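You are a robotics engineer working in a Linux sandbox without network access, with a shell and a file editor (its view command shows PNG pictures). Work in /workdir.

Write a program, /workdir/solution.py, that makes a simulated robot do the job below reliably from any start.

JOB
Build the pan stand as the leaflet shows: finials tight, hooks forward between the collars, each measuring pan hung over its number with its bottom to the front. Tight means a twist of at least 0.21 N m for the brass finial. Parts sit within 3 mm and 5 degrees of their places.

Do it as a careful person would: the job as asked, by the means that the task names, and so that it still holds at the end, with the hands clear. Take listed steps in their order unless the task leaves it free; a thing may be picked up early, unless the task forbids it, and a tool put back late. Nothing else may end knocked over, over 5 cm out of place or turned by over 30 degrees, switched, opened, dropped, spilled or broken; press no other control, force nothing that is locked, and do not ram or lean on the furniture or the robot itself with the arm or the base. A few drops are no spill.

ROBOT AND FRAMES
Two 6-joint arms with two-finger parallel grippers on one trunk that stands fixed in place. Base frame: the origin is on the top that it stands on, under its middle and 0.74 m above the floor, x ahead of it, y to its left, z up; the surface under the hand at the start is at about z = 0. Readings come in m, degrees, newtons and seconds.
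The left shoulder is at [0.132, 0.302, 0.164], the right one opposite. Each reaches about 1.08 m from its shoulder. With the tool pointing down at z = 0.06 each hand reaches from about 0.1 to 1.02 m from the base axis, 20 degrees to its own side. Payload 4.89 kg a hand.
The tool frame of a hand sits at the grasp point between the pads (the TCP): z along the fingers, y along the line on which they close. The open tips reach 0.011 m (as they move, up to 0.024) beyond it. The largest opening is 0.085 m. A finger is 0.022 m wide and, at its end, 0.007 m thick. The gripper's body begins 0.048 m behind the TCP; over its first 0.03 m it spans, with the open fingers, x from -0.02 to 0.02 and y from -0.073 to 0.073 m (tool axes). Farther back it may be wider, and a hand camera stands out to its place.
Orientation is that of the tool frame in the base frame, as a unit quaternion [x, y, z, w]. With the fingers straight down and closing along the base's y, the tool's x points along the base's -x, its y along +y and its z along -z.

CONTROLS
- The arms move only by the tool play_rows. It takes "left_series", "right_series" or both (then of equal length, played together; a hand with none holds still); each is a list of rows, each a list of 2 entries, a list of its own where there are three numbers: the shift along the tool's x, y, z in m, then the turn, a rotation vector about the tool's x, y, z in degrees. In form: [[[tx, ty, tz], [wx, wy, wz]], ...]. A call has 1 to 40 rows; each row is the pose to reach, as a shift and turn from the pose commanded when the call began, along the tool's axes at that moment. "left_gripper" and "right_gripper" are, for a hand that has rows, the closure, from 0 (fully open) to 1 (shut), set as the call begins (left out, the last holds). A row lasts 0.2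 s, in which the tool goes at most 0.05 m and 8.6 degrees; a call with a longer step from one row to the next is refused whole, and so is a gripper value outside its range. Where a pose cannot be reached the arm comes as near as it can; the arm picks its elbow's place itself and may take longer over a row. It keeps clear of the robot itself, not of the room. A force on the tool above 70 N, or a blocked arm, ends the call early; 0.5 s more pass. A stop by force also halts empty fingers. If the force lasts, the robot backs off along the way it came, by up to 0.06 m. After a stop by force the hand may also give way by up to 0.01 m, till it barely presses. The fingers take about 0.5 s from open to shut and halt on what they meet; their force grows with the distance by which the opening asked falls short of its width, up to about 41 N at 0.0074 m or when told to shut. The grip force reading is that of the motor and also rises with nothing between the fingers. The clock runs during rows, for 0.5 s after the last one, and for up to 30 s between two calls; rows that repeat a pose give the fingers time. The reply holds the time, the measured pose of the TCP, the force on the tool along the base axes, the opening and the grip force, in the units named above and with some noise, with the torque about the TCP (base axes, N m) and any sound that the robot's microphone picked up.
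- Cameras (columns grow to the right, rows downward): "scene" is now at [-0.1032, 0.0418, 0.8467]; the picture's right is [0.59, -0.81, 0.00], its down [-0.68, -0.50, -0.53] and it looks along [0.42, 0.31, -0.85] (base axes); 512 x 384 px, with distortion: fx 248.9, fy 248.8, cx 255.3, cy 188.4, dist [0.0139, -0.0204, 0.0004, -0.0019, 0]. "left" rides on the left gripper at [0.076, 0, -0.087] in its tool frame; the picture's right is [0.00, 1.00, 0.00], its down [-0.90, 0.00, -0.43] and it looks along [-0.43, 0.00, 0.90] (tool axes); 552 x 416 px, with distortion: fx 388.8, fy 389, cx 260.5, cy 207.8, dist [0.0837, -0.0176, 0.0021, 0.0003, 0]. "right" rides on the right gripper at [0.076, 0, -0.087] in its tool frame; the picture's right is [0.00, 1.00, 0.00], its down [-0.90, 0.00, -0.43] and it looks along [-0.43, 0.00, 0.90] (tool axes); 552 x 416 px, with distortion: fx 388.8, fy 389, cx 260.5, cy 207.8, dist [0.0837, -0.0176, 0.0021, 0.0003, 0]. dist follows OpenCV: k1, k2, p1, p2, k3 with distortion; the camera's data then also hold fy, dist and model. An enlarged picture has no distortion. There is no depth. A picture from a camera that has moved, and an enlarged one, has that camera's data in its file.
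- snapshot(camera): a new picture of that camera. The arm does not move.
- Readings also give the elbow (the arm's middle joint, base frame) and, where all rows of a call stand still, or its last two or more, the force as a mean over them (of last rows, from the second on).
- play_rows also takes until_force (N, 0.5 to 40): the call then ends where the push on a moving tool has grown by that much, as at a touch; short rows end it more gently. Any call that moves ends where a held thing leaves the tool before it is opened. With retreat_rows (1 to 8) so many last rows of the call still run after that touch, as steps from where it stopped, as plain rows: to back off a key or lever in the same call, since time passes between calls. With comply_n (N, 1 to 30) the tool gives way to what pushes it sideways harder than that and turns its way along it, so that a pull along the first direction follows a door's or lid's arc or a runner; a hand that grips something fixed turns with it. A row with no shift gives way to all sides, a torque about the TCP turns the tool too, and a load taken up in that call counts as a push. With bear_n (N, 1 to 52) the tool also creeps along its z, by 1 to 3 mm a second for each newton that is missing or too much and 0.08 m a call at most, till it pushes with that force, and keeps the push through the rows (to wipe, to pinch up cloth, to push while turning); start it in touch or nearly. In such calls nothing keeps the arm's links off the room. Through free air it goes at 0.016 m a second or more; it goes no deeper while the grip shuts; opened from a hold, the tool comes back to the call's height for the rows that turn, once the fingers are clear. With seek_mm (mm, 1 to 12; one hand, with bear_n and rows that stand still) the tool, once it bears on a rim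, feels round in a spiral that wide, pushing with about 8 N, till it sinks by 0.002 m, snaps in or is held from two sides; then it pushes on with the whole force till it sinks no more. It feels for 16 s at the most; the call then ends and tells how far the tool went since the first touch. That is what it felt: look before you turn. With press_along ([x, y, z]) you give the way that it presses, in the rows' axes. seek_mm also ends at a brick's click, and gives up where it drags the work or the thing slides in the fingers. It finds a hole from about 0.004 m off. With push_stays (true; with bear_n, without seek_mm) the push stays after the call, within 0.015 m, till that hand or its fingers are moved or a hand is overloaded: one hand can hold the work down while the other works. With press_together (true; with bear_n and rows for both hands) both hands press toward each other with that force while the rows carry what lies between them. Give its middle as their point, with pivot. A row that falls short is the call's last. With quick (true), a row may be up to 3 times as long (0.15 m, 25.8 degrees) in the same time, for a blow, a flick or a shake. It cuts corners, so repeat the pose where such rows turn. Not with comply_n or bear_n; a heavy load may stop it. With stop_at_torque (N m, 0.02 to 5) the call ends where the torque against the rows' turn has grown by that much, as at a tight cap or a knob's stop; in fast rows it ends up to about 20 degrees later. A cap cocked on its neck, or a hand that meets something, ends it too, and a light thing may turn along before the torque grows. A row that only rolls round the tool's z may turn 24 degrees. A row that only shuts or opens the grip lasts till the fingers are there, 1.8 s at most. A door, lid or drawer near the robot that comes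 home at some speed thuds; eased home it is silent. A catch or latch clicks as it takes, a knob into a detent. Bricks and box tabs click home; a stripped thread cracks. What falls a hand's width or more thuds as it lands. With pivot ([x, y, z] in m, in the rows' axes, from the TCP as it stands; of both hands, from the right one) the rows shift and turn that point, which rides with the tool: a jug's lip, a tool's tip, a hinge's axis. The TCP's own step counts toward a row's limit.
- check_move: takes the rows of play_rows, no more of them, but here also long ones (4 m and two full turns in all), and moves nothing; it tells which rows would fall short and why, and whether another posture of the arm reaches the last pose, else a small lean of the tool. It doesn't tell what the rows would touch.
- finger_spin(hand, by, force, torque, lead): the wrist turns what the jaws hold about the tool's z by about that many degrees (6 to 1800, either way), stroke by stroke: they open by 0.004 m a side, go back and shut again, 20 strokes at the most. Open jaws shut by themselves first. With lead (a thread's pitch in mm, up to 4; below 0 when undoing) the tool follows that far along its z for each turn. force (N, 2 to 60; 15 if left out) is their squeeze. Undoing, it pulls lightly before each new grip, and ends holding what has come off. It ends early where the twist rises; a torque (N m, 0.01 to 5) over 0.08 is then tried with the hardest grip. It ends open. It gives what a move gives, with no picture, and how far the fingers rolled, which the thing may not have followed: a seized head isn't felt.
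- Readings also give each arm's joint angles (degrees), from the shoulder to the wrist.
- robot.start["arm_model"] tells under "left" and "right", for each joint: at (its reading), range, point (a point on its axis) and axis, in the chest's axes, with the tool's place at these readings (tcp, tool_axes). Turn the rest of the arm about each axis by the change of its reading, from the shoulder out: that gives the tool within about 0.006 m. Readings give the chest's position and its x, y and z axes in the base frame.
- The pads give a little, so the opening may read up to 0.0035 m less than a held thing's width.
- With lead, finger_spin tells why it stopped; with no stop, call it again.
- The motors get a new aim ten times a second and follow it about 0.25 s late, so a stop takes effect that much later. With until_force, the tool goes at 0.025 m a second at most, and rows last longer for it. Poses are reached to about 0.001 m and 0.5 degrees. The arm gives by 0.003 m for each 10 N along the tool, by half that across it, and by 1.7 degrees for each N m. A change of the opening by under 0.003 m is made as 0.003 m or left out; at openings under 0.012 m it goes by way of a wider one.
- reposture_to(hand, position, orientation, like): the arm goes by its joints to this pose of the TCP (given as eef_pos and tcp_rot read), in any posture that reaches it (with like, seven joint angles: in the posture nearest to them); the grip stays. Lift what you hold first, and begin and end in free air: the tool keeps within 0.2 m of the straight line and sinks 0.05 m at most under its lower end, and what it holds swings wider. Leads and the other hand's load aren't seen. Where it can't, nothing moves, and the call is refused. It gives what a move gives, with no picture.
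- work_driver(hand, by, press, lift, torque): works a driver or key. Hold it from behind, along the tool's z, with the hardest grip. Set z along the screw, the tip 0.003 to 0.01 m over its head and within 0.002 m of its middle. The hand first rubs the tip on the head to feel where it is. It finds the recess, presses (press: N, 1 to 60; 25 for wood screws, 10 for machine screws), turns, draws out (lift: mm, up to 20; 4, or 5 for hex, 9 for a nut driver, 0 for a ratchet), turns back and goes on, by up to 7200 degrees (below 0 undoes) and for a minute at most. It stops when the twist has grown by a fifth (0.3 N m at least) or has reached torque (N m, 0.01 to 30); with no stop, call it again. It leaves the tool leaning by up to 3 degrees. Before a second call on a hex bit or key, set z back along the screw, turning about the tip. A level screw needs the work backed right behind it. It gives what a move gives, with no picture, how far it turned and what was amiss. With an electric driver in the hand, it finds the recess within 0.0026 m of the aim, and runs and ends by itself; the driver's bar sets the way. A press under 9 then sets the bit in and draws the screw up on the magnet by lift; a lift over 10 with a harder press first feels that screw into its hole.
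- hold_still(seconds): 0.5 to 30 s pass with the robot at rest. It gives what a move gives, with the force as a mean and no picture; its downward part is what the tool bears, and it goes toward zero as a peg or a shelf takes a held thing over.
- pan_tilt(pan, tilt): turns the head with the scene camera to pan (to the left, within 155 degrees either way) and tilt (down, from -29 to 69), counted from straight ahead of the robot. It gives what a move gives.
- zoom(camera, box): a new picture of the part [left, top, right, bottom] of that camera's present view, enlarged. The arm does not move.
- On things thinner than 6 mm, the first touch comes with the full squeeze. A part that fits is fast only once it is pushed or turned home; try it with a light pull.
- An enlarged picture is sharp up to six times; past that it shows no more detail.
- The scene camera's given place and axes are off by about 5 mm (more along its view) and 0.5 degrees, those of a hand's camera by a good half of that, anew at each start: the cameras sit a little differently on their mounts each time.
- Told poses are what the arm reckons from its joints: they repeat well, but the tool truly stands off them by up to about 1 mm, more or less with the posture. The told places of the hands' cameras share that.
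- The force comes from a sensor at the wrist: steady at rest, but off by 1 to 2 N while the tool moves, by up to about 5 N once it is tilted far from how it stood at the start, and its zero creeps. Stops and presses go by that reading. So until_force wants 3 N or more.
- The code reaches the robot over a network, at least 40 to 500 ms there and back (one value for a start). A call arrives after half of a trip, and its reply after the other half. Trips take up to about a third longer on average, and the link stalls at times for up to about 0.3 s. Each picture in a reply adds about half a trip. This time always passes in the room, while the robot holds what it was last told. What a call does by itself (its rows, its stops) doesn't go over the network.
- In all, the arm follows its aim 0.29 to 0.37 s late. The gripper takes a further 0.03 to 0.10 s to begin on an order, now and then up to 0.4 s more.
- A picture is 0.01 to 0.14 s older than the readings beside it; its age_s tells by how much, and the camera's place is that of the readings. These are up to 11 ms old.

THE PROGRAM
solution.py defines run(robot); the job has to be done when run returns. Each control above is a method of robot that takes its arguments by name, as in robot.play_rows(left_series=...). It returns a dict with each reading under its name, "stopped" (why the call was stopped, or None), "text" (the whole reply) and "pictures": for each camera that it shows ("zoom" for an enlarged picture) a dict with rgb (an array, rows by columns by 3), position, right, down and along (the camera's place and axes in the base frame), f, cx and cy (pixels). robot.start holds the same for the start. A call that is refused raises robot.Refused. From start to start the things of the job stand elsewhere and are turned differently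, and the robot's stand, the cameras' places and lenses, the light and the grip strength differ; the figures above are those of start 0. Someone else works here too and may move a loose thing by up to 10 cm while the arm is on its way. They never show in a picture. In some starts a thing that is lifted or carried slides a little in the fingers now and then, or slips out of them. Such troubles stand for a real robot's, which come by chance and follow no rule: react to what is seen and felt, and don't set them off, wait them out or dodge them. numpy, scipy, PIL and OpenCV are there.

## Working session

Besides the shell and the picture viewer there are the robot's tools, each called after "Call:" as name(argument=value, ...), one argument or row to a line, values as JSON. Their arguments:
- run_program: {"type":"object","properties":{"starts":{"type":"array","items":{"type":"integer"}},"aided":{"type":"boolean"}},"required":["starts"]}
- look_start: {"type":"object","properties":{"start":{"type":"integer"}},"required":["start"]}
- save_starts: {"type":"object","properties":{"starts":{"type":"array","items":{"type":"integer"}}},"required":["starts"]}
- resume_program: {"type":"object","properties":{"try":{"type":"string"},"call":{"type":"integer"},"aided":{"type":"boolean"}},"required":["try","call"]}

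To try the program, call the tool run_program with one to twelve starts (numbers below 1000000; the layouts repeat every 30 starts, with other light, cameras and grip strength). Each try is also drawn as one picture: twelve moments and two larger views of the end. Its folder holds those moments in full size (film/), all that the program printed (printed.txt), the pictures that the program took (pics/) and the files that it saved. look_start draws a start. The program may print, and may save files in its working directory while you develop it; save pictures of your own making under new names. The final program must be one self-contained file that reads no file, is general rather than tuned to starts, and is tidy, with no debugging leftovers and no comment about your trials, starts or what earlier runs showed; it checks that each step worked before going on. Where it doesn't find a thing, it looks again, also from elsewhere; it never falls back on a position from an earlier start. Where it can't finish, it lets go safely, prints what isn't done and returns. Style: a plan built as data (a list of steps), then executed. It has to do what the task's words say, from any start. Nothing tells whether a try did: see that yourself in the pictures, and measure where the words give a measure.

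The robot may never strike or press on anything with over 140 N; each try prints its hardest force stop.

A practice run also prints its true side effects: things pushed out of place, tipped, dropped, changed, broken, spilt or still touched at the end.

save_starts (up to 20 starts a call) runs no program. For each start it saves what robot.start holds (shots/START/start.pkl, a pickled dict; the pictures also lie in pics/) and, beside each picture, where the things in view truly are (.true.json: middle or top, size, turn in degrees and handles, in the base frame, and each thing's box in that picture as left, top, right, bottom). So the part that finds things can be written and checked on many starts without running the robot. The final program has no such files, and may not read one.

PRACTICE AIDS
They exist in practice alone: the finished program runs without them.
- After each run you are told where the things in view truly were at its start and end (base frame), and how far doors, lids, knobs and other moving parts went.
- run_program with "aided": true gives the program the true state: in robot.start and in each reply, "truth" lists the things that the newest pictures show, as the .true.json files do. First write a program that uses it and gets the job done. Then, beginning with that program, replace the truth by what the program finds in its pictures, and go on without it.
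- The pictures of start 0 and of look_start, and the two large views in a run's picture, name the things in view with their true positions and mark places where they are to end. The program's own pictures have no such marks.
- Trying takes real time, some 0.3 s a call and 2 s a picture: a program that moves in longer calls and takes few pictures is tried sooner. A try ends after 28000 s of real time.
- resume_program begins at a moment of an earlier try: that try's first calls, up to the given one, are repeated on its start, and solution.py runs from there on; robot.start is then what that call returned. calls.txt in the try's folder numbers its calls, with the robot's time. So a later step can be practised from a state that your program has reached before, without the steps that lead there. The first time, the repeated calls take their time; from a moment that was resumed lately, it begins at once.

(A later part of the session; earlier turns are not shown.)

Call:
run_program(
  starts=[150,152,155],
)

```text
start 150: the program ran to its end; ended at 10202 s after 2932 calls; force stops 0; side effects: ps pan3 on the floor; picture: runs/038_start150/film.png
truly, at the start (base frame, m): limestone foot middle [0.297, 0.41, 0.024], turned 93.0 degrees; square brass post middle [0.299, 0.012, 0.123], turned 91.0 degrees; square brass post middle [0.297, 0.112, 0.123], turned 91.0 degrees; collared brass rail middle [0.488, 0.47, 0.027], turned -92.0 degrees; saddle hook middle [0.414, -0.008, 0.049], turned 91.0 degrees; saddle hook middle [0.413, 0.04, 0.049], turned 91.0 degrees; saddle hook middle [0.412, 0.088, 0.049], turned 91.0 degrees; saddle hook middle [0.411, 0.136, 0.049], turned 91.0 degrees; tiny measuring pan middle [0.298, 0.7, 0.024], turned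 -90.0 degrees; small measuring pan middle [0.456, 0.8, 0.026], turned -90.0 degrees; medium measuring pan middle [0.298, 0.8, 0.028], turned -90.0 degrees; large measuring pan middle [0.456, 0.7, 0.029], turned -90.0 degrees; brass finial middle [0.494, 0.015, 0.027], turned 91.0 degrees; brass finial middle [0.511, 0.099, 0.027], turned 2.0 degrees; pan board middle [0.375, 0.75, 0.006], turned 90.0 degrees; hook board middle [0.398, 0.063, 0.037], turned 91.0 degrees
truly, at the end (base frame, m): limestone foot middle [0.352, 0.411, 0.024], turned 90.0 degrees; square brass post middle [0.353, 0.251, 0.132], turned 89.0 degrees; collared brass rail middle [0.352, 0.411, 0.228], turned -90.0 degrees; saddle hook middle [0.367, 0.377, 0.212], turned 90.0 degrees; saddle hook middle [0.365, 0.304, 0.211], turned 90.0 degrees; tiny measuring pan middle [0.373, 0.304, 0.143], turned -90.0 degrees; small measuring pan middle [0.627, 0.788, -0.726], turned 140.0 degrees; medium measuring pan middle [0.374, 0.447, 0.136], turned -90.0 degrees; brass finial middle [0.353, 0.251, 0.25], turned 69.0 degrees; pan board middle [0.375, 0.75, 0.006], turned 90.0 degrees; rail board middle [0.484, 0.422, 0.009], turned 88.0 degrees
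80 ml pan | Not done: 40 ml pan, 80 ml pan
END clock 10201 real 8235 calls 2932 pics 1025

start 152: the program ran to its end; ended at 2110 s after 721 calls; force stops 1, the hardest at 70 N; side effects: none; picture: runs/038_start152/film.png
truly, at the start (base frame, m): limestone foot middle [0.281, 0.524, 0.024], turned 97.0 degrees; square brass post middle [0.287, 0.134, 0.123], turned 90.0 degrees; square brass post middle [0.286, 0.234, 0.123], turned 90.0 degrees; collared brass rail middle [0.47, 0.52, 0.025], turned 90.0 degrees; saddle hook middle [0.401, 0.112, 0.049], turned 90.0 degrees; saddle hook middle [0.401, 0.16, 0.049], turned 90.0 degrees; saddle hook middle [0.401, 0.208, 0.049], turned 90.0 degrees; saddle hook middle [0.4, 0.256, 0.049], turned 90.0 degrees; tiny measuring pan middle [0.298, 0.8, 0.024], turned -90.0 degrees; small measuring pan middle [0.456, 0.9, 0.026], turned -90.0 degrees; large measuring pan middle [0.456, 0.8, 0.029], turned -90.0 degrees; brass finial middle [0.493, 0.146, 0.027], turned 14.0 degrees; brass finial middle [0.481, 0.235, 0.027], turned 90.0 degrees; rail board middle [0.47, 0.52, 0.009], turned 90.0 degrees; hook board middle [0.386, 0.184, 0.037], turned 90.0 degrees; pan board middle [0.375, 0.85, 0.006], turned 90.0 degrees
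truly, at the end (base frame, m): limestone foot middle [0.338, 0.524, 0.024], turned 97.0 degrees; square brass post middle [0.318, 0.683, 0.132], turned 96.0 degrees; square brass post middle [0.359, 0.366, 0.132], turned 96.0 degrees; collared brass rail middle [0.338, 0.525, 0.228], turned 98.0 degrees; saddle hook middle [0.38, 0.125, 0.049], turned 87.0 degrees; saddle hook middle [0.347, 0.561, 0.211], turned 98.0 degrees; saddle hook middle [0.356, 0.493, 0.211], turned 98.0 degrees; tiny measuring pan middle [0.373, 0.422, 0.143], turned -82.0 degrees; small measuring pan middle [0.364, 0.494, 0.139], turned -82.0 degrees; medium measuring pan middle [0.355, 0.562, 0.136], turned -82.0 degrees; large measuring pan middle [0.456, 0.8, 0.029], turned -90.0 degrees; brass finial middle [0.359, 0.366, 0.25], turned -16.0 degrees; brass finial middle [0.318, 0.683, 0.25], turned -71.0 degrees; rail board middle [0.47, 0.52, 0.009], turned 90.0 degrees; pan board middle [0.375, 0.85, 0.006], turned 90.0 degrees; hook board middle [0.368, 0.183, 0.037], turned 87.0 degrees
80 ml pan | Not done: hook 4, 80 ml pan
END clock 2110 real 1562 calls 721 pics 201

start 155: the program ran to its end; ended at 5282 s after 1893 calls; force stops 0; side effects: none; picture: runs/038_start155/film.png
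truly, at the start (base frame, m): limestone foot middle [0.286, 0.417, 0.024], turned 94.0 degrees; square brass post middle [0.297, 0.022, 0.123], turned 95.0 degrees; square brass post middle [0.289, 0.122, 0.123], turned 95.0 degrees; collared brass rail middle [0.418, 0.451, 0.009], turned 90.0 degrees; saddle hook middle [0.413, 0.01, 0.049], turned 95.0 degrees; saddle hook middle [0.409, 0.058, 0.049], turned 95.0 degrees; saddle hook middle [0.405, 0.106, 0.049], turned 95.0 degrees; saddle hook middle [0.401, 0.154, 0.049], turned 95.0 degrees; small measuring pan middle [0.456, 0.8, 0.026], turned -90.0 degrees; large measuring pan middle [0.456, 0.7, 0.029], turned -90.0 degrees; brass finial middle [0.492, 0.039, 0.027], turned 95.0 degrees; brass finial middle [0.483, 0.138, 0.027], turned 95.0 degrees; hook board middle [0.393, 0.081, 0.037], turned 95.0 degrees; rail board middle [0.47, 0.42, 0.009], turned 90.0 degrees; pan board middle [0.375, 0.75, 0.006], turned 90.0 degrees
truly, at the end (base frame, m): limestone foot middle [0.344, 0.416, 0.024], turned 95.0 degrees; square brass post middle [0.33, 0.576, 0.132], turned 96.0 degrees; square brass post middle [0.359, 0.257, 0.132], turned 94.0 degrees; collared brass rail middle [0.35, 0.416, 0.228], turned 93.0 degrees; saddle hook middle [0.357, 0.524, 0.211], turned 93.0 degrees; saddle hook middle [0.361, 0.452, 0.211], turned 93.0 degrees; saddle hook middle [0.37, 0.309, 0.211], turned 93.0 degrees; tiny measuring pan middle [0.378, 0.309, 0.143], turned -86.0 degrees; medium measuring pan middle [0.37, 0.452, 0.136], turned -85.0 degrees; large measuring pan middle [0.365, 0.525, 0.133], turned -87.0 degrees; brass finial middle [0.359, 0.257, 0.25], turned 71.0 degrees; rail board middle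 [0.471, 0.42, 0.009], turned 90.0 degrees; pan board middle [0.375, 0.75, 0.006], turned 90.0 degrees; pan stand leaflet middle [0.031, 0.729, 0.133], turned 104.0 degrees
solution.py:1380: UserWarning: Gimbal lock detected. Setting third angle to zero since it is not possible to uniquely determine all angles.
  hint = self.move(part, *plan) if plan else self.fetch(part)
80 ml pan | Not done: 40 ml pan
END clock 5281 real 4239 calls 1893 pics 624
```

```bash
cd /workdir/runs; grep -v "refit\|spot\|inspect\|play_rows\|finger_spin\|short\|spun\|seen\|width\|peck" 038_start152/notes.txt | sed -n '/== 15/,$p' | cut -c1-230 | head -80
```

```text
== 15 finial 1 #188 t=337
== 16 finial 2 #217 t=541
   move left finial 2 [481.5 235.   12. ] mm [0. 0. 0.] deg tool [484.  236.5  37.8] mm [-150.  -11.  180.] deg to [477.4 145.4  12. ] mm [0. 0. 0.] deg tool [479.9 146.8  37.8] mm [-150.  -11.  180.] deg 0.027500000000000024 [477
finial 2: the finial 2 is not tight
== 16 finial 2 #265 t=851
== 17 looking round #276 t=942
== 18 hook 1 #289 t=960
== 19 hook 2 #312 t=997
== 20 hook 3 #336 t=1035
== 21 hook 4 #360 t=1074
hook 4: what was held has slipped out of the fingers
   SLIP hook 1 hand [388.  103.9 130.2] mm [  90.54  -34.9  -179.83] deg part [387.9 111.5 115.4] mm [ 0.64  0.14 -0.1 ] deg from [387.9 112.   75. ] mm [ 0.81 -0.05 -0.06] deg
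== 21 hook 4 #372 t=1094
   change [ 0.5818 -0.0167  0.02  ] 15.4
   change [0.5824 0.0622 0.02  ] 8.9
   change [0.2809 0.1422 0.02  ] 13.5
   change [0.3657 0.2267 0.02  ] 12.9
   study hook 1 [582. -17.  20.] [129, 130, 131] 0.31 [591.9 -21.6  54.5] mm [101.73  56.89  12.86] deg up [-0.84  0.12  0.53]
   study hook 1 [582.  62.  20.] [132, 133, 134] 0.33 [586.6  83.1  17.2] mm [-79.72 -49.2  -11.64] deg up [ 0.76 -0.13  0.64]
   study hook 1 [281. 142.  20.] [135, 136, 137] 0.10 [285.5 137.4  40.5] mm [179.63  42.39  -1.13] deg up [-0.67 -0.01  0.74]
   study hook 1 [366. 227.  20.] [138, 139, 140] 0.39 [384.5 216.6  12.1] mm [ 91.28 -41.36 176.56] deg up [ 0.66  0.05 -0.75]
   study hook 1 [400. 112.  51.] [141, 142, 143] 0.56 [385.3 106.   64.8] mm [-173.83   81.64  -84.37] deg up [-0.99 -0.14  0.01]
   move left hook 1 [385.3 106.   64.8] mm [-173.83   81.64  -84.37] deg tool [400.5 137.5  65.4] mm [ 148.3   -43.67 -131.95] deg to [480.1 -17.2   6.9] mm [90.  0. 90.] deg tool [448.8 -20.5  22.1] mm [-122.11   44.88 -180.  ] d
   study hook 1 [383. 130.  53.] [144, 145, 146] 0.32 [366.2 126.7  76. ] mm [ -1.46 -18.35  -5.13] deg up [ 0.31 -0.08  0.95]
   change [0.2475 0.1393 0.02  ] 100.7
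   change [0.2521 0.2416 0.02  ] 90.5
   change [0.3472 0.1155 0.02  ] 104.3
   change [0.3466 0.1971 0.02  ] 79.3
   study hook 1 [248. 139.  20.] [153, 154, 155] 0.28 [223.5  87.8  18.9] mm [ 79.47 -50.84   5.05] deg up [0.78 0.06 0.63]
   study hook 1 [252. 242.  20.] [156, 157, 158] 0.26 [228.3 200.6  17.8] mm [ 80.22 -49.53   4.21] deg up [0.76 0.05 0.65]
   study hook 1 [347. 115.  20.] [159, 160, 161] 0.16 [368.  153.1  51. ] mm [89.56 57.88  0.89] deg up [-0.85  0.01  0.53]
   study hook 1 [347. 197.  20.] [162, 163, 164] 0.09 [370.8 193.3  48.7] mm [ 76.16  62.42 -10.73] deg up [-0.89 -0.09  0.45]
   study hook 1 [383. 130.  53.] [165, 166, 167] 0.32 [367.5 125.7  68.6] mm [-87.9   44.37   4.97] deg up [-0.7   0.06  0.71]
   move left hook 1 [367.5 125.7  68.6] mm [-87.9   44.37   4.97] deg tool [367.9 128.5  78.6] mm [  -0.84   -0.   -171.29] deg to [387.3 160.9  75. ] mm [0.34 0.   0.  ] deg tool [378.4 161.8  80.2] mm [ 88.24   2.91 144.19] deg 
   move left hook 1 [367.5 125.7  68.6] mm [-87.9   44.37   4.97] deg tool [364.9 128.5  78.6] mm [  -0.84   -0.   -171.29] deg to [387.3 160.9  75. ] mm [0.34 0.   0.  ] deg tool [378.3 158.8  80.3] mm [ 88.24   2.91 144.19] deg 
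   move left hook 1 [367.5 125.7  68.6] mm [-87.9   44.37   4.97] deg tool [367.9 128.   81.6] mm [  -0.84   -0.   -171.29] deg to [387.3 160.9  75. ] mm [0.34 0.   0.  ] deg tool [376.6 161.9  82.6] mm [ 88.24   2.91 144.19] deg 
   move left hook 1 [367.5 125.7  68.6] mm [-87.9   44.37   4.97] deg tool [364.9 128.1  81.6] mm [  -0.84   -0.   -171.29] deg to [387.3 160.9  75. ] mm [0.34 0.   0.  ] deg tool [376.6 159.   82.8] mm [ 88.24   2.91 144.19] deg 
   move left hook 1 [367.5 125.7  68.6] mm [-87.9   44.37   4.97] deg tool [367.8 127.6  84.1] mm [  -0.84   -0.   -171.29] deg to [387.3 160.9  75. ] mm [0.34 0.   0.  ] deg tool [375.2 162.1  84.7] mm [ 88.24   2.91 144.19] deg 
   move left hook 1 [367.5 125.7  68.6] mm [-87.9   44.37   4.97] deg tool [364.8 127.7  84.1] mm [  -0.84   -0.   -171.29] deg to [387.3 160.9  75. ] mm [0.34 0.   0.  ] deg tool [375.1 159.1  84.8] mm [ 88.24   2.91 144.19] deg 
hook 4: the fingers did not get round the hook 1
== 21 hook 4 #516 t=1565
   move left hook 1 [367.5 125.7  68.6] mm [-87.9   44.37   4.97] deg tool [367.8 127.3  86.5] mm [  -0.84   -0.   -171.29] deg to [387.3 160.9  75. ] mm [0.34 0.   0.  ] deg tool [373.7 162.2  86.7] mm [ 88.24   2.91 144.19] deg 
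   move left hook 1 [367.5 125.7  68.6] mm [-87.9   44.37   4.97] deg tool [364.8 127.3  86.5] mm [  -0.84   -0.   -171.29] deg to [387.3 160.9  75. ] mm [0.34 0.   0.  ] deg tool [373.6 159.2  86.8] mm [ 88.24   2.91 144.19] deg 
   move left hook 1 [367.5 125.7  68.6] mm [-87.9   44.37   4.97] deg tool [367.9 128.5  78.6] mm [179.16   0.   171.29] deg to [387.3 160.9  75. ] mm [0.34 0.   0.  ] deg tool [378.4 161.8  80.2] mm [ -91.76   -2.91 -144.19] deg 
   move left hook 1 [367.5 125.7  68.6] mm [-87.9   44.37   4.97] deg tool [364.9 128.5  78.6] mm [179.16   0.   171.29] deg to [387.3 160.9  75. ] mm [0.34 0.   0.  ] deg tool [378.3 158.8  80.3] mm [ -91.76   -2.91 -144.19] deg 
   move left hook 1 [367.5 125.7  68.6] mm [-87.9   44.37   4.97] deg tool [367.9 128.   81.6] mm [179.16   0.   171.29] deg to [387.3 160.9  75. ] mm [0.34 0.   0.  ] deg tool [376.6 161.9  82.6] mm [ -91.76   -2.91 -144.19] deg 
   move left hook 1 [367.5 125.7  68.6] mm [-87.9   44.37   4.97] deg tool [364.9 128.1  81.6] mm [179.16   0.   171.29] deg to [387.3 160.9  75. ] mm [0.34 0.   0.  ] deg tool [376.6 159.   82.8] mm [ -91.76   -2.91 -144.19] deg 
   move left hook 1 [367.5 125.7  68.6] mm [-87.9   44.37   4.97] deg tool [367.8 127.6  84.1] mm [179.16   0.   171.29] deg to [387.3 160.9  75. ] mm [0.34 0.   0.  ] deg tool [375.2 162.1  84.7] mm [ -91.76   -2.91 -144.19] deg 
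hook 4: the fingers did not get round the hook 1
== 21 hook 4 #544 t=1656
   move left hook 1 [367.5 125.7  68.6] mm [-87.9   44.37   4.97] deg tool [364.8 127.7  84.1] mm [179.16   0.   171.29] deg to [387.3 160.9  75. ] mm [0.34 0.   0.  ] deg tool [375.1 159.1  84.8] mm [ -91.76   -2.91 -144.19] deg 
   move left hook 1 [367.5 125.7  68.6] mm [-87.9   44.37   4.97] deg tool [367.8 127.3  86.5] mm [179.16   0.   171.29] deg to [387.3 160.9  75. ] mm [0.34 0.   0.  ] deg tool [373.7 162.2  86.7] mm [ -91.76   -2.91 -144.19] deg 
   move left hook 1 [367.5 125.7  68.6] mm [-87.9   44.37   4.97] deg tool [364.8 127.3  86.5] mm [179.16   0.   171.29] deg to [387.3 160.9  75. ] mm [0.34 0.   0.  ] deg tool [373.6 159.2  86.8] mm [ -91.76   -2.91 -144.19] deg 
   move left hook 1 [367.5 125.7  68.6] mm [-87.9   44.37   4.97] deg tool [362.  128.7  77.8] mm [  -2.52  -10.87 -171.13] deg to [387.3 160.9  75. ] mm [0.34 0.   0.  ] deg tool [378.7 155.9  79.8] mm [ 94.68  -6.01 144.02] deg 
   move left hook 1 [367.5 125.7  68.6] mm [-87.9   44.37   4.97] deg tool [364.4 128.1  81.3] mm [  -2.52  -10.87 -171.13] deg to [387.3 160.9  75. ] mm [0.34 0.   0.  ] deg tool [376.7 158.4  82.5] mm [ 94.68  -6.01 144.02] deg 
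   move left hook 1 [367.5 125.7  68.6] mm [-87.9   44.37   4.97] deg tool [361.4 128.2  80.7] mm [  -2.52  -10.87 -171.13] deg to [387.3 160.9  75. ] mm [0.34 0.   0.  ] deg tool [377.  155.5  82.2] mm [ 94.68  -6.01 144.02] deg 
   move left hook 1 [367.5 125.7  68.6] mm [-87.9   44.37   4.97] deg tool [363.9 127.7  83.7] mm [  -2.52  -10.87 -171.13] deg to [387.3 160.9  75. ] mm [0.34 0.   0.  ] deg tool [375.3 158.1  84.5] mm [ 94.68  -6.01 144.02] deg 
hook 4: the fingers did not get round the hook 1
== 21 hook 4 #572 t=1752
   move left hook 1 [367.5 125.7  68.6] mm [-87.9   44.37   4.97] deg tool [360.9 127.9  83.1] mm [  -2.52  -10.87 -171.13] deg to [387.3 160.9  75. ] mm [0.34 0.   0.  ] deg tool [375.5 155.1  84.2] mm [ 94.68  -6.01 144.02] deg 
   move left hook 1 [367.5 125.7  68.6] mm [-87.9   44.37   4.97] deg tool [363.4 127.4  86.1] mm [  -2.52  -10.87 -171.13] deg to [387.3 160.9  75. ] mm [0.34 0.   0.  ] deg tool [373.8 157.8  86.6] mm [ 94.68  -6.01 144.02] deg 
   move left hook 1 [367.5 125.7  68.6] mm [-87.9   44.37   4.97] deg tool [360.5 127.5  85.6] mm [  -2.52  -10.87 -171.13] deg to [387.3 160.9  75. ] mm [0.34 0.   0.  ] deg tool [374.1 154.8  86.2] mm [ 94.68  -6.01 144.02] deg 
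   move left hook 1 [367.5 125.7  68.6] mm [-87.9   44.37   4.97] deg tool [362.  128.7  77.8] mm [177.48  10.87 171.13] deg to [387.3 160.9  75. ] mm [0.34 0.   0.  ] deg tool [378.7 155.9  79.8] mm [ -85.32    6.01 -144.02] deg 
   move left hook 1 [367.5 125.7  68.6] mm [-87.9   44.37   4.97] deg tool [364.4 128.1  81.3] mm [177.48  10.87 171.13] deg to [387.3 160.9  75. ] mm [0.34 0.   0.  ] deg tool [376.7 158.4  82.5] mm [ -85.32    6.01 -144.02] deg 
   move left hook 1 [367.5 125.7  68.6] mm [-87.9   44.37   4.97] deg tool [361.4 128.2  80.7] mm [177.48  10.87 171.13] deg to [387.3 160.9  75. ] mm [0.34 0.   0.  ] deg tool [377.  155.5  82.2] mm [ -85.32    6.01 -144.02] deg 
   move left hook 1 [367.5 125.7  68.6] mm [-87.9   44.37   4.97] deg tool [363.9 127.7  83.7] mm [177.48  10.87 171.13] deg to [387.3 160.9  75. ] mm [0.34 0.   0.  ] deg tool [375.3 158.1  84.5] mm [ -85.32    6.01 -144.02] deg 
hook 4: the fingers did not get round the hook 1
== 21 hook 4 #601 t=1848
   move left hook 1 [367.5 125.7  68.6] mm [-87.9   44.37   4.97] deg tool [360.9 127.9  83.1] mm [177.48  10.87 171.13] deg to [387.3 160.9  75. ] mm [0.34 0.   0.  ] deg tool [375.5 155.1  84.2] mm [ -85.32    6.01 -144.02] deg 
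   move left hook 1 [367.5 125.7  68.6] mm [-87.9   44.37   4.97] deg tool [363.4 127.4  86.1] mm [177.48  10.87 171.13] deg to [387.3 160.9  75. ] mm [0.34 0.   0.  ] deg tool [373.8 157.8  86.6] mm [ -85.32    6.01 -144.02] deg 
   move left hook 1 [367.5 125.7  68.6] mm [-87.9   44.37   4.97] deg tool [360.5 127.5  85.6] mm [177.48  10.87 171.13] deg to [387.3 160.9  75. ] mm [0.34 0.   0.  ] deg tool [374.1 154.8  86.2] mm [ -85.32    6.01 -144.02] deg 
   move left hook 1 [367.5 125.7  68.6] mm [-87.9   44.37   4.97] deg tool [367.8 128.4  78.9] mm [   0.85   10.87 -171.13] deg to [387.3 160.9  75. ] mm [0.34 0.   0.  ] deg tool [378.2 161.8  80.4] mm [ 81.69  11.8  143.35] deg 
   move left hook 1 [367.5 125.7  68.6] mm [-87.9   44.37   4.97] deg tool [368.4 128.   81.8] mm [   0.85   10.87 -171.13] deg to [387.3 160.9  75. ] mm [0.34 0.   0.  ] deg tool [376.5 162.5  82.8] mm [ 81.69  11.8  143.35] deg 
   move left hook 1 [367.5 125.7  68.6] mm [-87.9   44.37   4.97] deg tool [368.9 127.6  84.3] mm [   0.85   10.87 -171.13] deg to [387.3 160.9  75. ] mm [0.34 0.   0.  ] deg tool [375.1 163.1  84.8] mm [ 81.69  11.8  143.35] deg 
   move left hook 1 [367.5 125.7  68.6] mm [-87.9   44.37   4.97] deg tool [369.3 127.2  86.7] mm [   0.85   10.87 -171.13] deg to [387.3 160.9  75. ] mm [0.34 0.   0.  ] deg tool [373.7 163.8  86.7] mm [ 81.69  11.8  143.35] deg 
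hook 4: the fingers did not get round the hook 1
== 22 finding the pans #629 t=1946
== 23 looking round #629 t=1946
== 24 25 ml pan #646 t=1973
== 25 40 ml pan #671 t=2020
```

```bash
cd /workdir/runs; sed -n '/== 16 finial 2 #217/,/== 17/p' 038_start152/notes.txt | cut -c1-170; grep -A4 -m1 "move left hook 1" 038_start152/notes.txt | cut -c1-420; cd ../dev; cat show.py; python3 show.py 038_start152 3 141 142 143 144 145 146
```

```text
== 16 finial 2 #217 t=541
   refit post 2 [79, 80] 0.76  [0.1 0.  0. ] mm [ 0.55 -0.73  0.05] deg
   move left finial 2 [481.5 235.   12. ] mm [0. 0. 0.] deg tool [484.  236.5  37.8] mm [-150.  -11.  180.] deg to [477.4 145.4  12. ] mm [0. 0. 0.] deg tool [479.9 146.8
   #233 play_rows | stopped in row 9 (left hand): touch
   short 0.0009163482962419936 [-0.3  1.1  0.9]
   refit finial 2 [81] 0.75  [ 1.3 -0.6  0. ] mm [0. 0. 0.] deg
   refit finial 2 [82] 0.67  [0.1 0.3 0. ] mm [0. 0. 0.] deg
   refit finial 2 [81, 82] 0.70  [-0.1 -0.1  0. ] mm [0. 0. 0.] deg
   #246 play_rows | stops so far: 1, the hardest at 70 N stopped in row 3 (left hand): the force on the tool passed its limit at 70 N (the readings are from after the sto
   inspect 86 [0.42 0.63 0.63 0.63] [ -0.3   0.4 -11.5] mm [-0.    0.12 -0.01] deg
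   #256 play_rows | stops so far: 1, the hardest at 70 N stopped in row 4 (left hand): touch
   short 0.002153473757208174 [0.3 0.7 1.4]
   #257 finger_spin | stops so far: 1, the hardest at 70 N fingers rolled: 980.0 strokes: 6
   spun [-0.0018  0.0001  0.0162] [0.3 0.4 0.9]
   #259 finger_spin | stops so far: 1, the hardest at 70 N fingers rolled: 900.0 strokes: 6
   spun [-0.0009 -0.0003  0.0134] [0.1 0.4 0.7]
   #261 finger_spin | stops so far: 1, the hardest at 70 N fingers rolled: 447.0 strokes: 5 stopped: the twist at the wrist rose to the torque asked for
   spun [-0.0005 -0.0011  0.0117] [0.4 0.4 0.6]
   #262 finger_spin | stops so far: 1, the hardest at 70 N fingers rolled: -940.0 strokes: 6
   refit finial 2 [87] 0.52  [ 1.5 -0.7  2. ] mm [0. 0. 0.] deg
finial 2: the finial 2 is not tight
== 16 finial 2 #265 t=851
   refit finial 2 [88] 0.72  [1.5 0.9 0.2] mm [0. 0. 0.] deg
   refit finial 2 [89] 0.67  [ 0.2 -0.1  0.1] mm [0. 0. 0.] deg
   refit finial 2 [88, 89] 0.69  [-0.1  0.   0.1] mm [0. 0. 0.] deg
   #273 finger_spin | stops so far: 1, the hardest at 70 N fingers rolled: 933.0 strokes: 8 stopped: the twist at the wrist rose to the torque asked for
   spun [-0.0013 -0.001  -0.0021] [0.3 0.5 0.6]
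   refit finial 2 [90] 0.70  [ 2.9  0.2 -0.6] mm [0. 0. 0.] deg
== 17 looking round #276 t=942
   move left hook 1 [385.3 106.   64.8] mm [-173.83   81.64  -84.37] deg tool [400.5 137.5  65.4] mm [ 148.3   -43.67 -131.95] deg to [480.1 -17.2   6.9] mm [90.  0. 90.] deg tool [448.8 -20.5  22.1] mm [-122.11   44.88 -180.  ] deg 0.06020797289396148 None
   study hook 1 [383. 130.  53.] [144, 145, 146] 0.32 [366.2 126.7  76. ] mm [ -1.46 -18.35  -5.13] deg up [ 0.31 -0.08  0.95]
   change [0.2475 0.1393 0.02  ] 100.7
   change [0.2521 0.2416 0.02  ] 90.5
   change [0.3472 0.1155 0.02  ] 104.3
from lib import *
# usage: show.py start n n n...  (r suffix: raw; f: film frame)
L=load(rundir(sys.argv[1]));ims=[];lab=[]
for a in sys.argv[2:]:
    n=int(a.rstrip('r'));e=L[n];v=logview(e);im=v.rgb
    if not a.endswith('r'):
        for sh,p0,p1,scr in e['fits'][-2:]:
            v.screens=unplain(scr);v.rgb=im;im=overlay(v,[(unplain(sh),Pose(*p1))])
    ims.append(im);lab.append('%s %s'%(a,e['step']))
mont(ims,min(3,len(ims)),'/workdir/pics/a.png',lab)
```

View /workdir/pics/a.png

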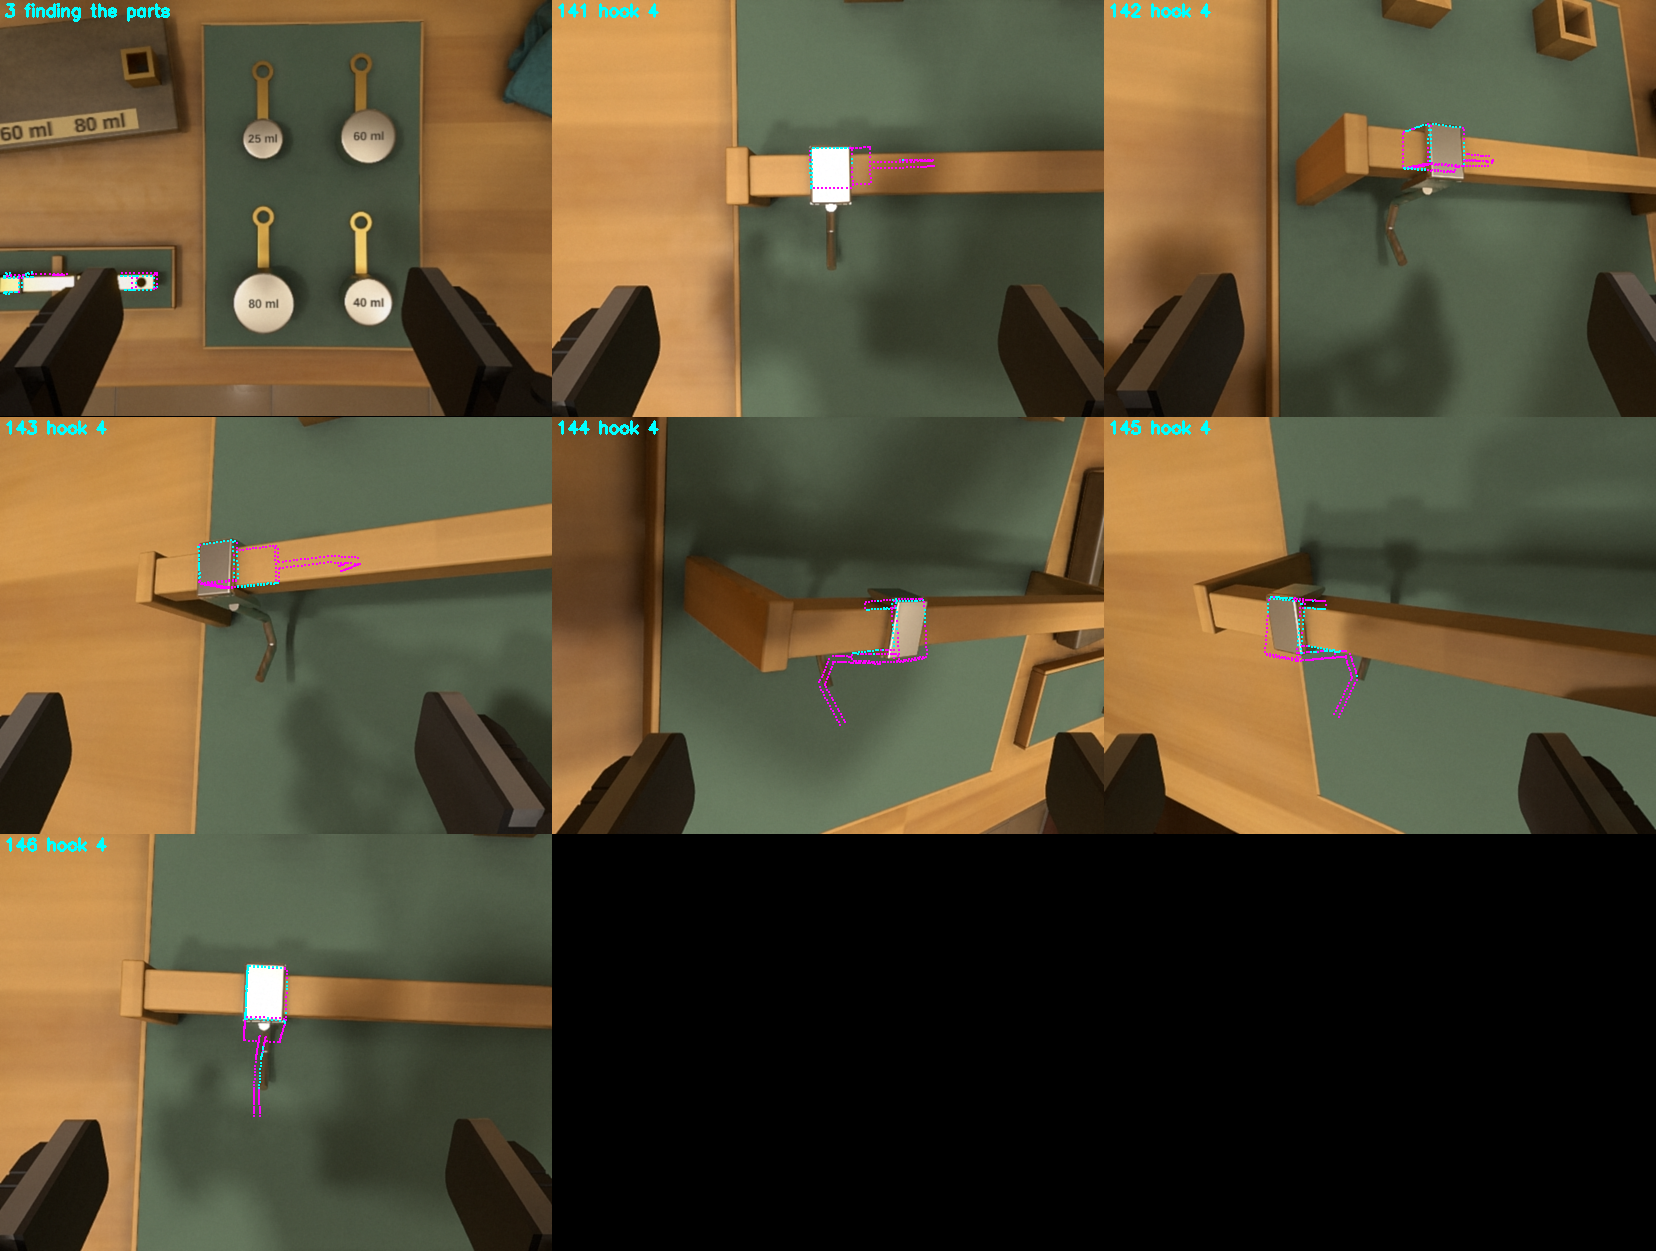

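```bash
cd /workdir/runs; sed -n '243,248p' 038_start152/calls.txt | cut -c1-300; grep "#246" 038_start152/notes.txt | cut -c1-700; for s in 150 155; do echo ---$s; grep -v "refit\|spot\|inspect\|play_rows\|finger_spin\|short\|spun\|seen\|width\|peck\|change\|study" 038_start$s/notes.txt | sed -n '/== 15/,$p' | cut -c1-150 | uniq | awk '/move/{if(n++>3)next} !/move/{n=0} {print}' | head -70; done
```

```text
243 590.6 s play_rows
244 591.8 s play_rows
245 593.1 s play_rows
246 594.2 s play_rows
247 603.0 s play_rows
248 605.9 s play_rows
   #246 play_rows | stops so far: 1, the hardest at 70 N stopped in row 3 (left hand): the force on the tool passed its limit at 70 N (the readings are from after the stop); the commanded pose is now the measured one
---150
== 15 finial 1 #199 t=451
== 16 finial 2 #228 t=663
finial 2: what was held has slipped out of the fingers
   SLIP finial 2 hand [531.9 484.8  89.9] mm [ 179.89   -0.11 -179.77] deg part [531.8 484.7  63.7] mm [-0.11  0.11 -0.23] deg from [510.8  99.1  12. 
== 16 finial 2 #243 t=700
   move left finial 2 [521.4 375.3  18.3] mm [-74.16 -58.39 159.18] deg tool [526.  351.   29.9] mm [-114.15   41.53  150.33] deg to [489.4  94.2  12.
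== 17 looking round #310 t=1024
== 18 hook 1 #323 t=1048
== 19 hook 2 #346 t=1094
hook 2: what was held has slipped out of the fingers
   SLIP hook 3 hand [463.4 379.5 130.5] mm [ 90.38 -28.07 179.82] deg part [463.4 385.3 114.9] mm [ 0.29 -0.16  0.07] deg from [398.1  86.6  75. ] mm 
== 19 hook 2 #358 t=1124
   move left hook 3 [421.6 386.   12.3] mm [-88.58 -44.57  91.25] deg tool [452.8 386.3  32.7] mm [-111.34  -53.74  175.3 ] deg to [512.9  13.   18.8]
   move left hook 3 [495.5  56.   28.9] mm [-105.77  -56.94    1.67] deg tool [489.4  31.9  30.6] mm [ -14.36   -0.   -179.06] deg to [397.9  87.9  75
== 20 hook 3 #441 t=1360
== 21 hook 4 #466 t=1413
hook 4: what was held has slipped out of the fingers
   SLIP hook 1 hand [524.1 170.3 122.2] mm [  88.81  -30.32 -179.01] deg part [523.9 176.7 106.8] mm [-0.69  0.86 -4.67] deg from [398.7  -8.3  75. ] 
== 21 hook 4 #479 t=1444
   move left hook 1 [398.   48.6  20.3] mm [  3.52  49.87 179.59] deg tool [419.7  40.4  48. ] mm [ -82.89   21.77 -171.35] deg to [511.3  40.   18.8]
   move left hook 1 [444.4  53.9  20. ] mm [-11.68  51.38 178.28] deg tool [470.8  34.9  42.2] mm [  86.02  -43.65 -166.99] deg to [ 484.1 -138.2    6
   move left hook 1 [444.4  53.9  20. ] mm [-11.68  51.38 178.28] deg tool [470.   39.9  40.6] mm [-96.01  32.76 165.73] deg to [ 417.  -124.6    6.9]
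   move left hook 1 [444.4  53.9  20. ] mm [-11.68  51.38 178.28] deg tool [470.5  38.6  42.7] mm [-96.01  32.76 165.73] deg to [ 417.  -124.6    6.9]
hook 4: the fingers did not get round the hook 1
== 21 hook 4 #638 t=2032
   move left hook 1 [513.9  15.2  19.1] mm [89.14  1.4  91.75] deg tool [520.5  15.6  36.6] mm [ 177.78  -43.98 -178.05] deg to [398.5  39.9  75. ] mm
hook 4: the hook 1 does not go over the bar
== 21 hook 4 #670 t=2121
== 22 finding the pans #688 t=2163
== 23 looking round #688 t=2163
== 24 25 ml pan #703 t=2194
== 25 40 ml pan #728 t=2253
40 ml pan: what was held has slipped out of the fingers
   SLIP 40 ml pan hand [556.4 766.5 136.5] mm [ 150.69   -2.11 -174.95] deg part [556.4 766.5 136. ] mm [-179.34   -4.36    3.32] deg from [487.9 800.
== 25 40 ml pan #744 t=2287
   move left 40 ml pan [576.2  28.6  17.2] mm [ -89.08  -10.74 -108.8 ] deg tool [574.5  29.   30.3] mm [ -3.5   43.99 178.25] deg to [466.7 799.9  40
   move left 40 ml pan [580.4  51.7  24.4] mm [ -97.85   19.2  -105.4 ] deg tool [588.3  53.8  36.8] mm [ 166.21  -53.82 -163.21] deg to [462.5 784.2 
   move left 40 ml pan [557.7  83.   24.2] mm [-90.12   0.42  87.08] deg tool [564.2  80.8  35.6] mm [175.19  21.62 168.8 ] deg to [488.7  56.5  40.7]
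   move left 40 ml pan [575.7 -11.6  20.4] mm [ 94.5   18.29 111.23] deg tool [573.9 -13.7  33.7] mm [   3.28   43.19 -166.45] deg to [405.7 -99.   28
40 ml pan: the fingers did not get round the 40 ml pan
== 25 40 ml pan #1285 t=4267
   move left 40 ml pan [585.2  99.6  30.7] mm [ -99.88   22.6  -108.59] deg tool [583.1  96.9  43.3] mm [   5.72   42.58 -162.09] deg to [466.7 799.9 
   move left 40 ml pan [558.6  12.5  32. ] mm [ 91.17  16.49 -85.8 ] deg tool [560.9  10.4  40.4] mm [ -13.64  -42.5  -161.63] deg to [ 491.3 -126.1  
   move left 40 ml pan [573.2 701.2  23.7] mm [ -90.2     0.18 -103.07] deg tool [576.9 699.4  33. ] mm [-168.66  -53.8   163.05] deg to [466.7 799.9 
   move left 40 ml pan [583.8 721.9  51.8] mm [-104.38   42.71 -110.44] deg tool [581.8 723.   64.2] mm [ -3.84  43.77 172.72] deg to [ 491.3 -126.1  
40 ml pan: the fingers did not get round the 40 ml pan
== 25 40 ml pan #1741 t=6007
   move left 40 ml pan [583.5 769.4  49.1] mm [-104.44   42.01 -110.83] deg tool [583.  766.9  59.5] mm [  14.45   52.82 -157.38] deg to [466.7 799.9 
   move left 40 ml pan [575.8 773.6  21. ] mm [ -91.83    5.7  -105.8 ] deg tool [573.9 774.5  33.6] mm [ -2.9   43.87 174.55] deg to [466.7 799.9  40
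   move left 40 ml pan [558.5 139.4  30.5] mm [ 91.12  17.63 -86.24] deg tool [564.8 133.1  40.1] mm [165.55  18.47 145.76] deg to [ 491.3 -126.1   28
   move left 40 ml pan [559.9 140.3  33.5] mm [ 91.77  18.58 -83.7 ] deg tool [566.  134.3  42.7] mm [164.34  18.7  146.93] deg to [ 491.3 -126.1   28
40 ml pan: the 40 ml pan is not to be found
== 25 40 ml pan #2221 t=7738
40 ml pan: the 40 ml pan is not to be found
== 25 40 ml pan #2281 t=7950
40 ml pan: the 40 ml pan is not to be found
== 26 60 ml pan #2339 t=8132
== 27 80 ml pan #2364 t=8203
80 ml pan: what was held has slipped out of the fingers
   SLIP 80 ml pan hand [460.5 530.  145.1] mm [ 109.86  -36.04 -109.5 ] deg part [468.3 527.9 144.6] mm [176.02 -81.85   2.48] deg from [488.2 700.4  
== 27 80 ml pan #2379 t=8239
80 ml pan: the 80 ml pan is not to be found
== 27 80 ml pan #2439 t=8430
80 ml pan: the 80 ml pan is not to be found
== 27 80 ml pan #2495 t=8623
80 ml pan: the 80 ml pan is not to be found
== 27 80 ml pan #2554 t=8821
80 ml pan: the 80 ml pan is not to be found
== 27 80 ml pan #2610 t=9011
   move left 80 ml pan [555.  663.4  28.6] mm [ 86.18 -22.77 -80.34] deg tool [562.3 667.1  34.8] mm [ 20.65 -29.15 149.18] deg to [466.6 749.9  46.5]
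---155
== 15 finial 1 #278 t=486
== 16 finial 2 #307 t=685
== 17 looking round #335 t=887
== 18 hook 1 #349 t=906
hook 1: what was held has slipped out of the fingers
   SLIP hook 4 hand [473.4 290.2 130.3] mm [ 93.77 -27.34 179.92] deg part [473.1 295.8 114.6] mm [ 3.74 -0.07 -0.66] deg from [386.7 152.8  75. ] mm 
== 18 hook 1 #361 t=926
   move left hook 4 [306.5 217.9   7. ] mm [-169.6     0.57  105.3 ] deg tool [306.2 215.   27. ] mm [-114.43    0.   -170.67] deg to [ 474.1 -122.1  
hook 1: what was held has slipped out of the fingers
   SLIP hook 4 hand [369.4 151.7 143.6] mm [-140.87    4.3  -171.17] deg part [371.9 155.2 123.9] mm [163.87   2.61 101.48] deg from [306.5 217.9   7.
== 18 hook 1 #393 t=1004
   move left hook 4 [358.7 176.2  28.5] mm [ 93.58 -35.04  -0.25] deg tool [352.3 175.8  40.8] mm [170.52  17.86 164.9 ] deg to [387.  151.8  75. ] mm
== 19 hook 2 #469 t=1203
hook 2: what was held has slipped out of the fingers
   SLIP hook 3 hand [423.3 385.  235.1] mm [  93.5   -28.27 -179.96] deg part [422.9 390.9 219.5] mm [3.52 0.03 0.27] deg from [390.2 103.9  75. ] mm 
== 19 hook 2 #483 t=1234
   move left hook 3 [352.4 381.6  29. ] mm [-172.65   52.25 -178.74] deg tool [355.6 382.2  46.8] mm [-174.39  -43.99 -178.93] deg to [509.4  41.8  44
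   move left hook 3 [519.2  47.   20.8] mm [158.6   57.26 177.86] deg tool [500.2  67.2  34.8] mm [-108.71  -55.    178.93] deg to [ 474.1 -122.1    6
   move left hook 3 [ 474.6 -116.7    7.8] mm [98.07  1.14 87.7 ] deg tool [ 484.1 -115.    22.2] mm [-173.56  -54.98 -178.01] deg to [391. 104.  75.]
== 20 hook 3 #587 t=1497
== 21 hook 4 #610 t=1540
hook 4: what was held has slipped out of the fingers
   SLIP hook 1 hand [494.2 152.1 125.3] mm [  92.63  -30.23 -178.53] deg part [493.5 158.5 109.9] mm [ 3.37  1.27 -4.77] deg from [397.7   9.1  75. ] 
== 21 hook 4 #622 t=1563
   move left hook 1 [394.7  92.3  18.9] mm [143.66  -0.51 -89.38] deg tool [410.1 116.1  31.2] mm [ 175.66  -22.   -179.73] deg to [474.1 -97.9   6.9]
   move left hook 1 [466.4 -88.5   7.5] mm [-80.17   0.17 -87.47] deg tool [476.  -86.9  21.8] mm [-169.93  -55.    179.71] deg to [395.   56.1  75. ]
hook 4: what was held has slipped out of the fingers
   SLIP hook 1 hand [474.3 177.2 123.7] mm [  92.9   -31.23 -178.62] deg part [473.6 183.8 108.5] mm [ 3.61  1.18 -3.76] deg from [394.2  58.2  75. ] 
== 21 hook 4 #688 t=1738
   move left hook 1 [397.7  95.1  19. ] mm [ 67.25   0.62 -89.99] deg tool [411.   94.   35.9] mm [-167.2   -22.   -179.46] deg to [510.1  59.8  18.8]
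   move left hook 1 [511.6  60.3  18.9] mm [-93.16   0.55 -89.89] deg tool [521.3  59.7  33.5] mm [177.63 -55.   179.03] deg to [395.   56.1  75. ] mm
== 22 finding the pans #769 t=1940
== 23 looking round #769 t=1940
== 24 25 ml pan #782 t=1960
== 25 40 ml pan #807 t=2007
40 ml pan: what was held has slipped out of the fingers
   SLIP 40 ml pan hand [447.5 390.4 142.5] mm [ 114.2   -57.98 -113.27] deg part [447.  390.4 142.4] mm [-175.26  -77.9    -0.57] deg from [487.4 799.
== 25 40 ml pan #826 t=2042
40 ml pan: the 40 ml pan is not to be found
== 25 40 ml pan #878 t=2177
40 ml pan: the 40 ml pan is not to be found
== 25 40 ml pan #932 t=2335
   move left 40 ml pan [411.6 319.4  24.1] mm [ 89.89   0.51 -89.06] deg tool [430.7 310.7  39. ] mm [-162.92  -28.3   146.01] deg to [ 465.8 -132.2  
   move left 40 ml pan [411.6 319.4  24.1] mm [ 89.89   0.51 -89.06] deg tool [432.  309.7  40.8] mm [-162.92  -28.3   146.01] deg to [ 474.8 -121.3  
   move left 40 ml pan [411.6 319.4  24.1] mm [ 89.89   0.51 -89.06] deg tool [425.2 321.8  37.1] mm [ -4.16  21.61 168.69] deg to [500.7  78.5  35.4]
   move left 40 ml pan [411.6 319.4  24.1] mm [ 89.89   0.51 -89.06] deg tool [426.4 322.3  39.8] mm [ -4.16  21.61 168.69] deg to [500.7  78.5  35.4]
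40 ml pan: the fingers did not get round the 40 ml pan
== 25 40 ml pan #1202 t=3165
   move left 40 ml pan [413.2 308.   25.1] mm [ 90.35   2.49 -83.71] deg tool [433.4 306.2  37.3] mm [-175.93  -32.69  171.14] deg to [ 470.2 -133.9  
   move left 40 ml pan [440.2 319.8  19. ] mm [ 93.84 -11.64  95.66] deg tool [437.9 319.3  30.2] mm [-172.77  -54.96  177.06] deg to [ 481.3 -110.   
   move left 40 ml pan [412.5 347.3  22.1] mm [ 90.1    0.01 -84.93] deg tool [431.1 345.3  32. ] mm [-174.39  -32.44  168.18] deg to [ 470.2 -183.9  
   move left 40 ml pan [412.7 353.3  23.8] mm [ 89.76  -2.65 -83.75] deg tool [431.2 350.7  33.3] mm [-173.29  -32.11  165.09] deg to [ 470.2 -133.9  
40 ml pan: the fingers did not get round the 40 ml pan
== 25 40 ml pan #1656 t=4562
   move left 40 ml pan [413.2 347.4  27.4] mm [ 90.39   3.54 -83.72] deg tool [431.8 346.1  37.1] mm [-176.57  -32.77  172.38] deg to [ 470.2 -133.9  
   move left 40 ml pan [413.  344.2  26.6] mm [ 91.64  13.87 -83.46] deg tool [430.6 333.5  39.3] mm [   8.76   17.69 -142.13] deg to [ 469.8 -119.7  
   move left 40 ml pan [413.  344.2  26.6] mm [ 91.64  13.87 -83.46] deg tool [431.4 332.1  41.2] mm [   8.76   17.69 -142.13] deg to [ 469.8 -119.7  
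40 ml pan: there is no room to take the 40 ml pan
== 26 60 ml pan #1794 t=5076
60 ml pan: what was held has slipped out of the fingers
   SLIP 60 ml pan hand [451.  530.3 113.7] mm [ 133.18  -41.35 -127.49] deg part [455.  531.5 115.8] mm [171.29 -60.46  22.1 ] deg from [329.4 800.   
== 26 60 ml pan #1809 t=5107
   move left 60 ml pan [420.5 540.2  19.2] mm [-164.73    6.06 -129.71] deg tool [426.3 543.9  41.7] mm [-70.93  41.65 157.07] deg to [403.6 744.   59
== 27 80 ml pan #1867 t=5240
Not done: 40 ml pan
```

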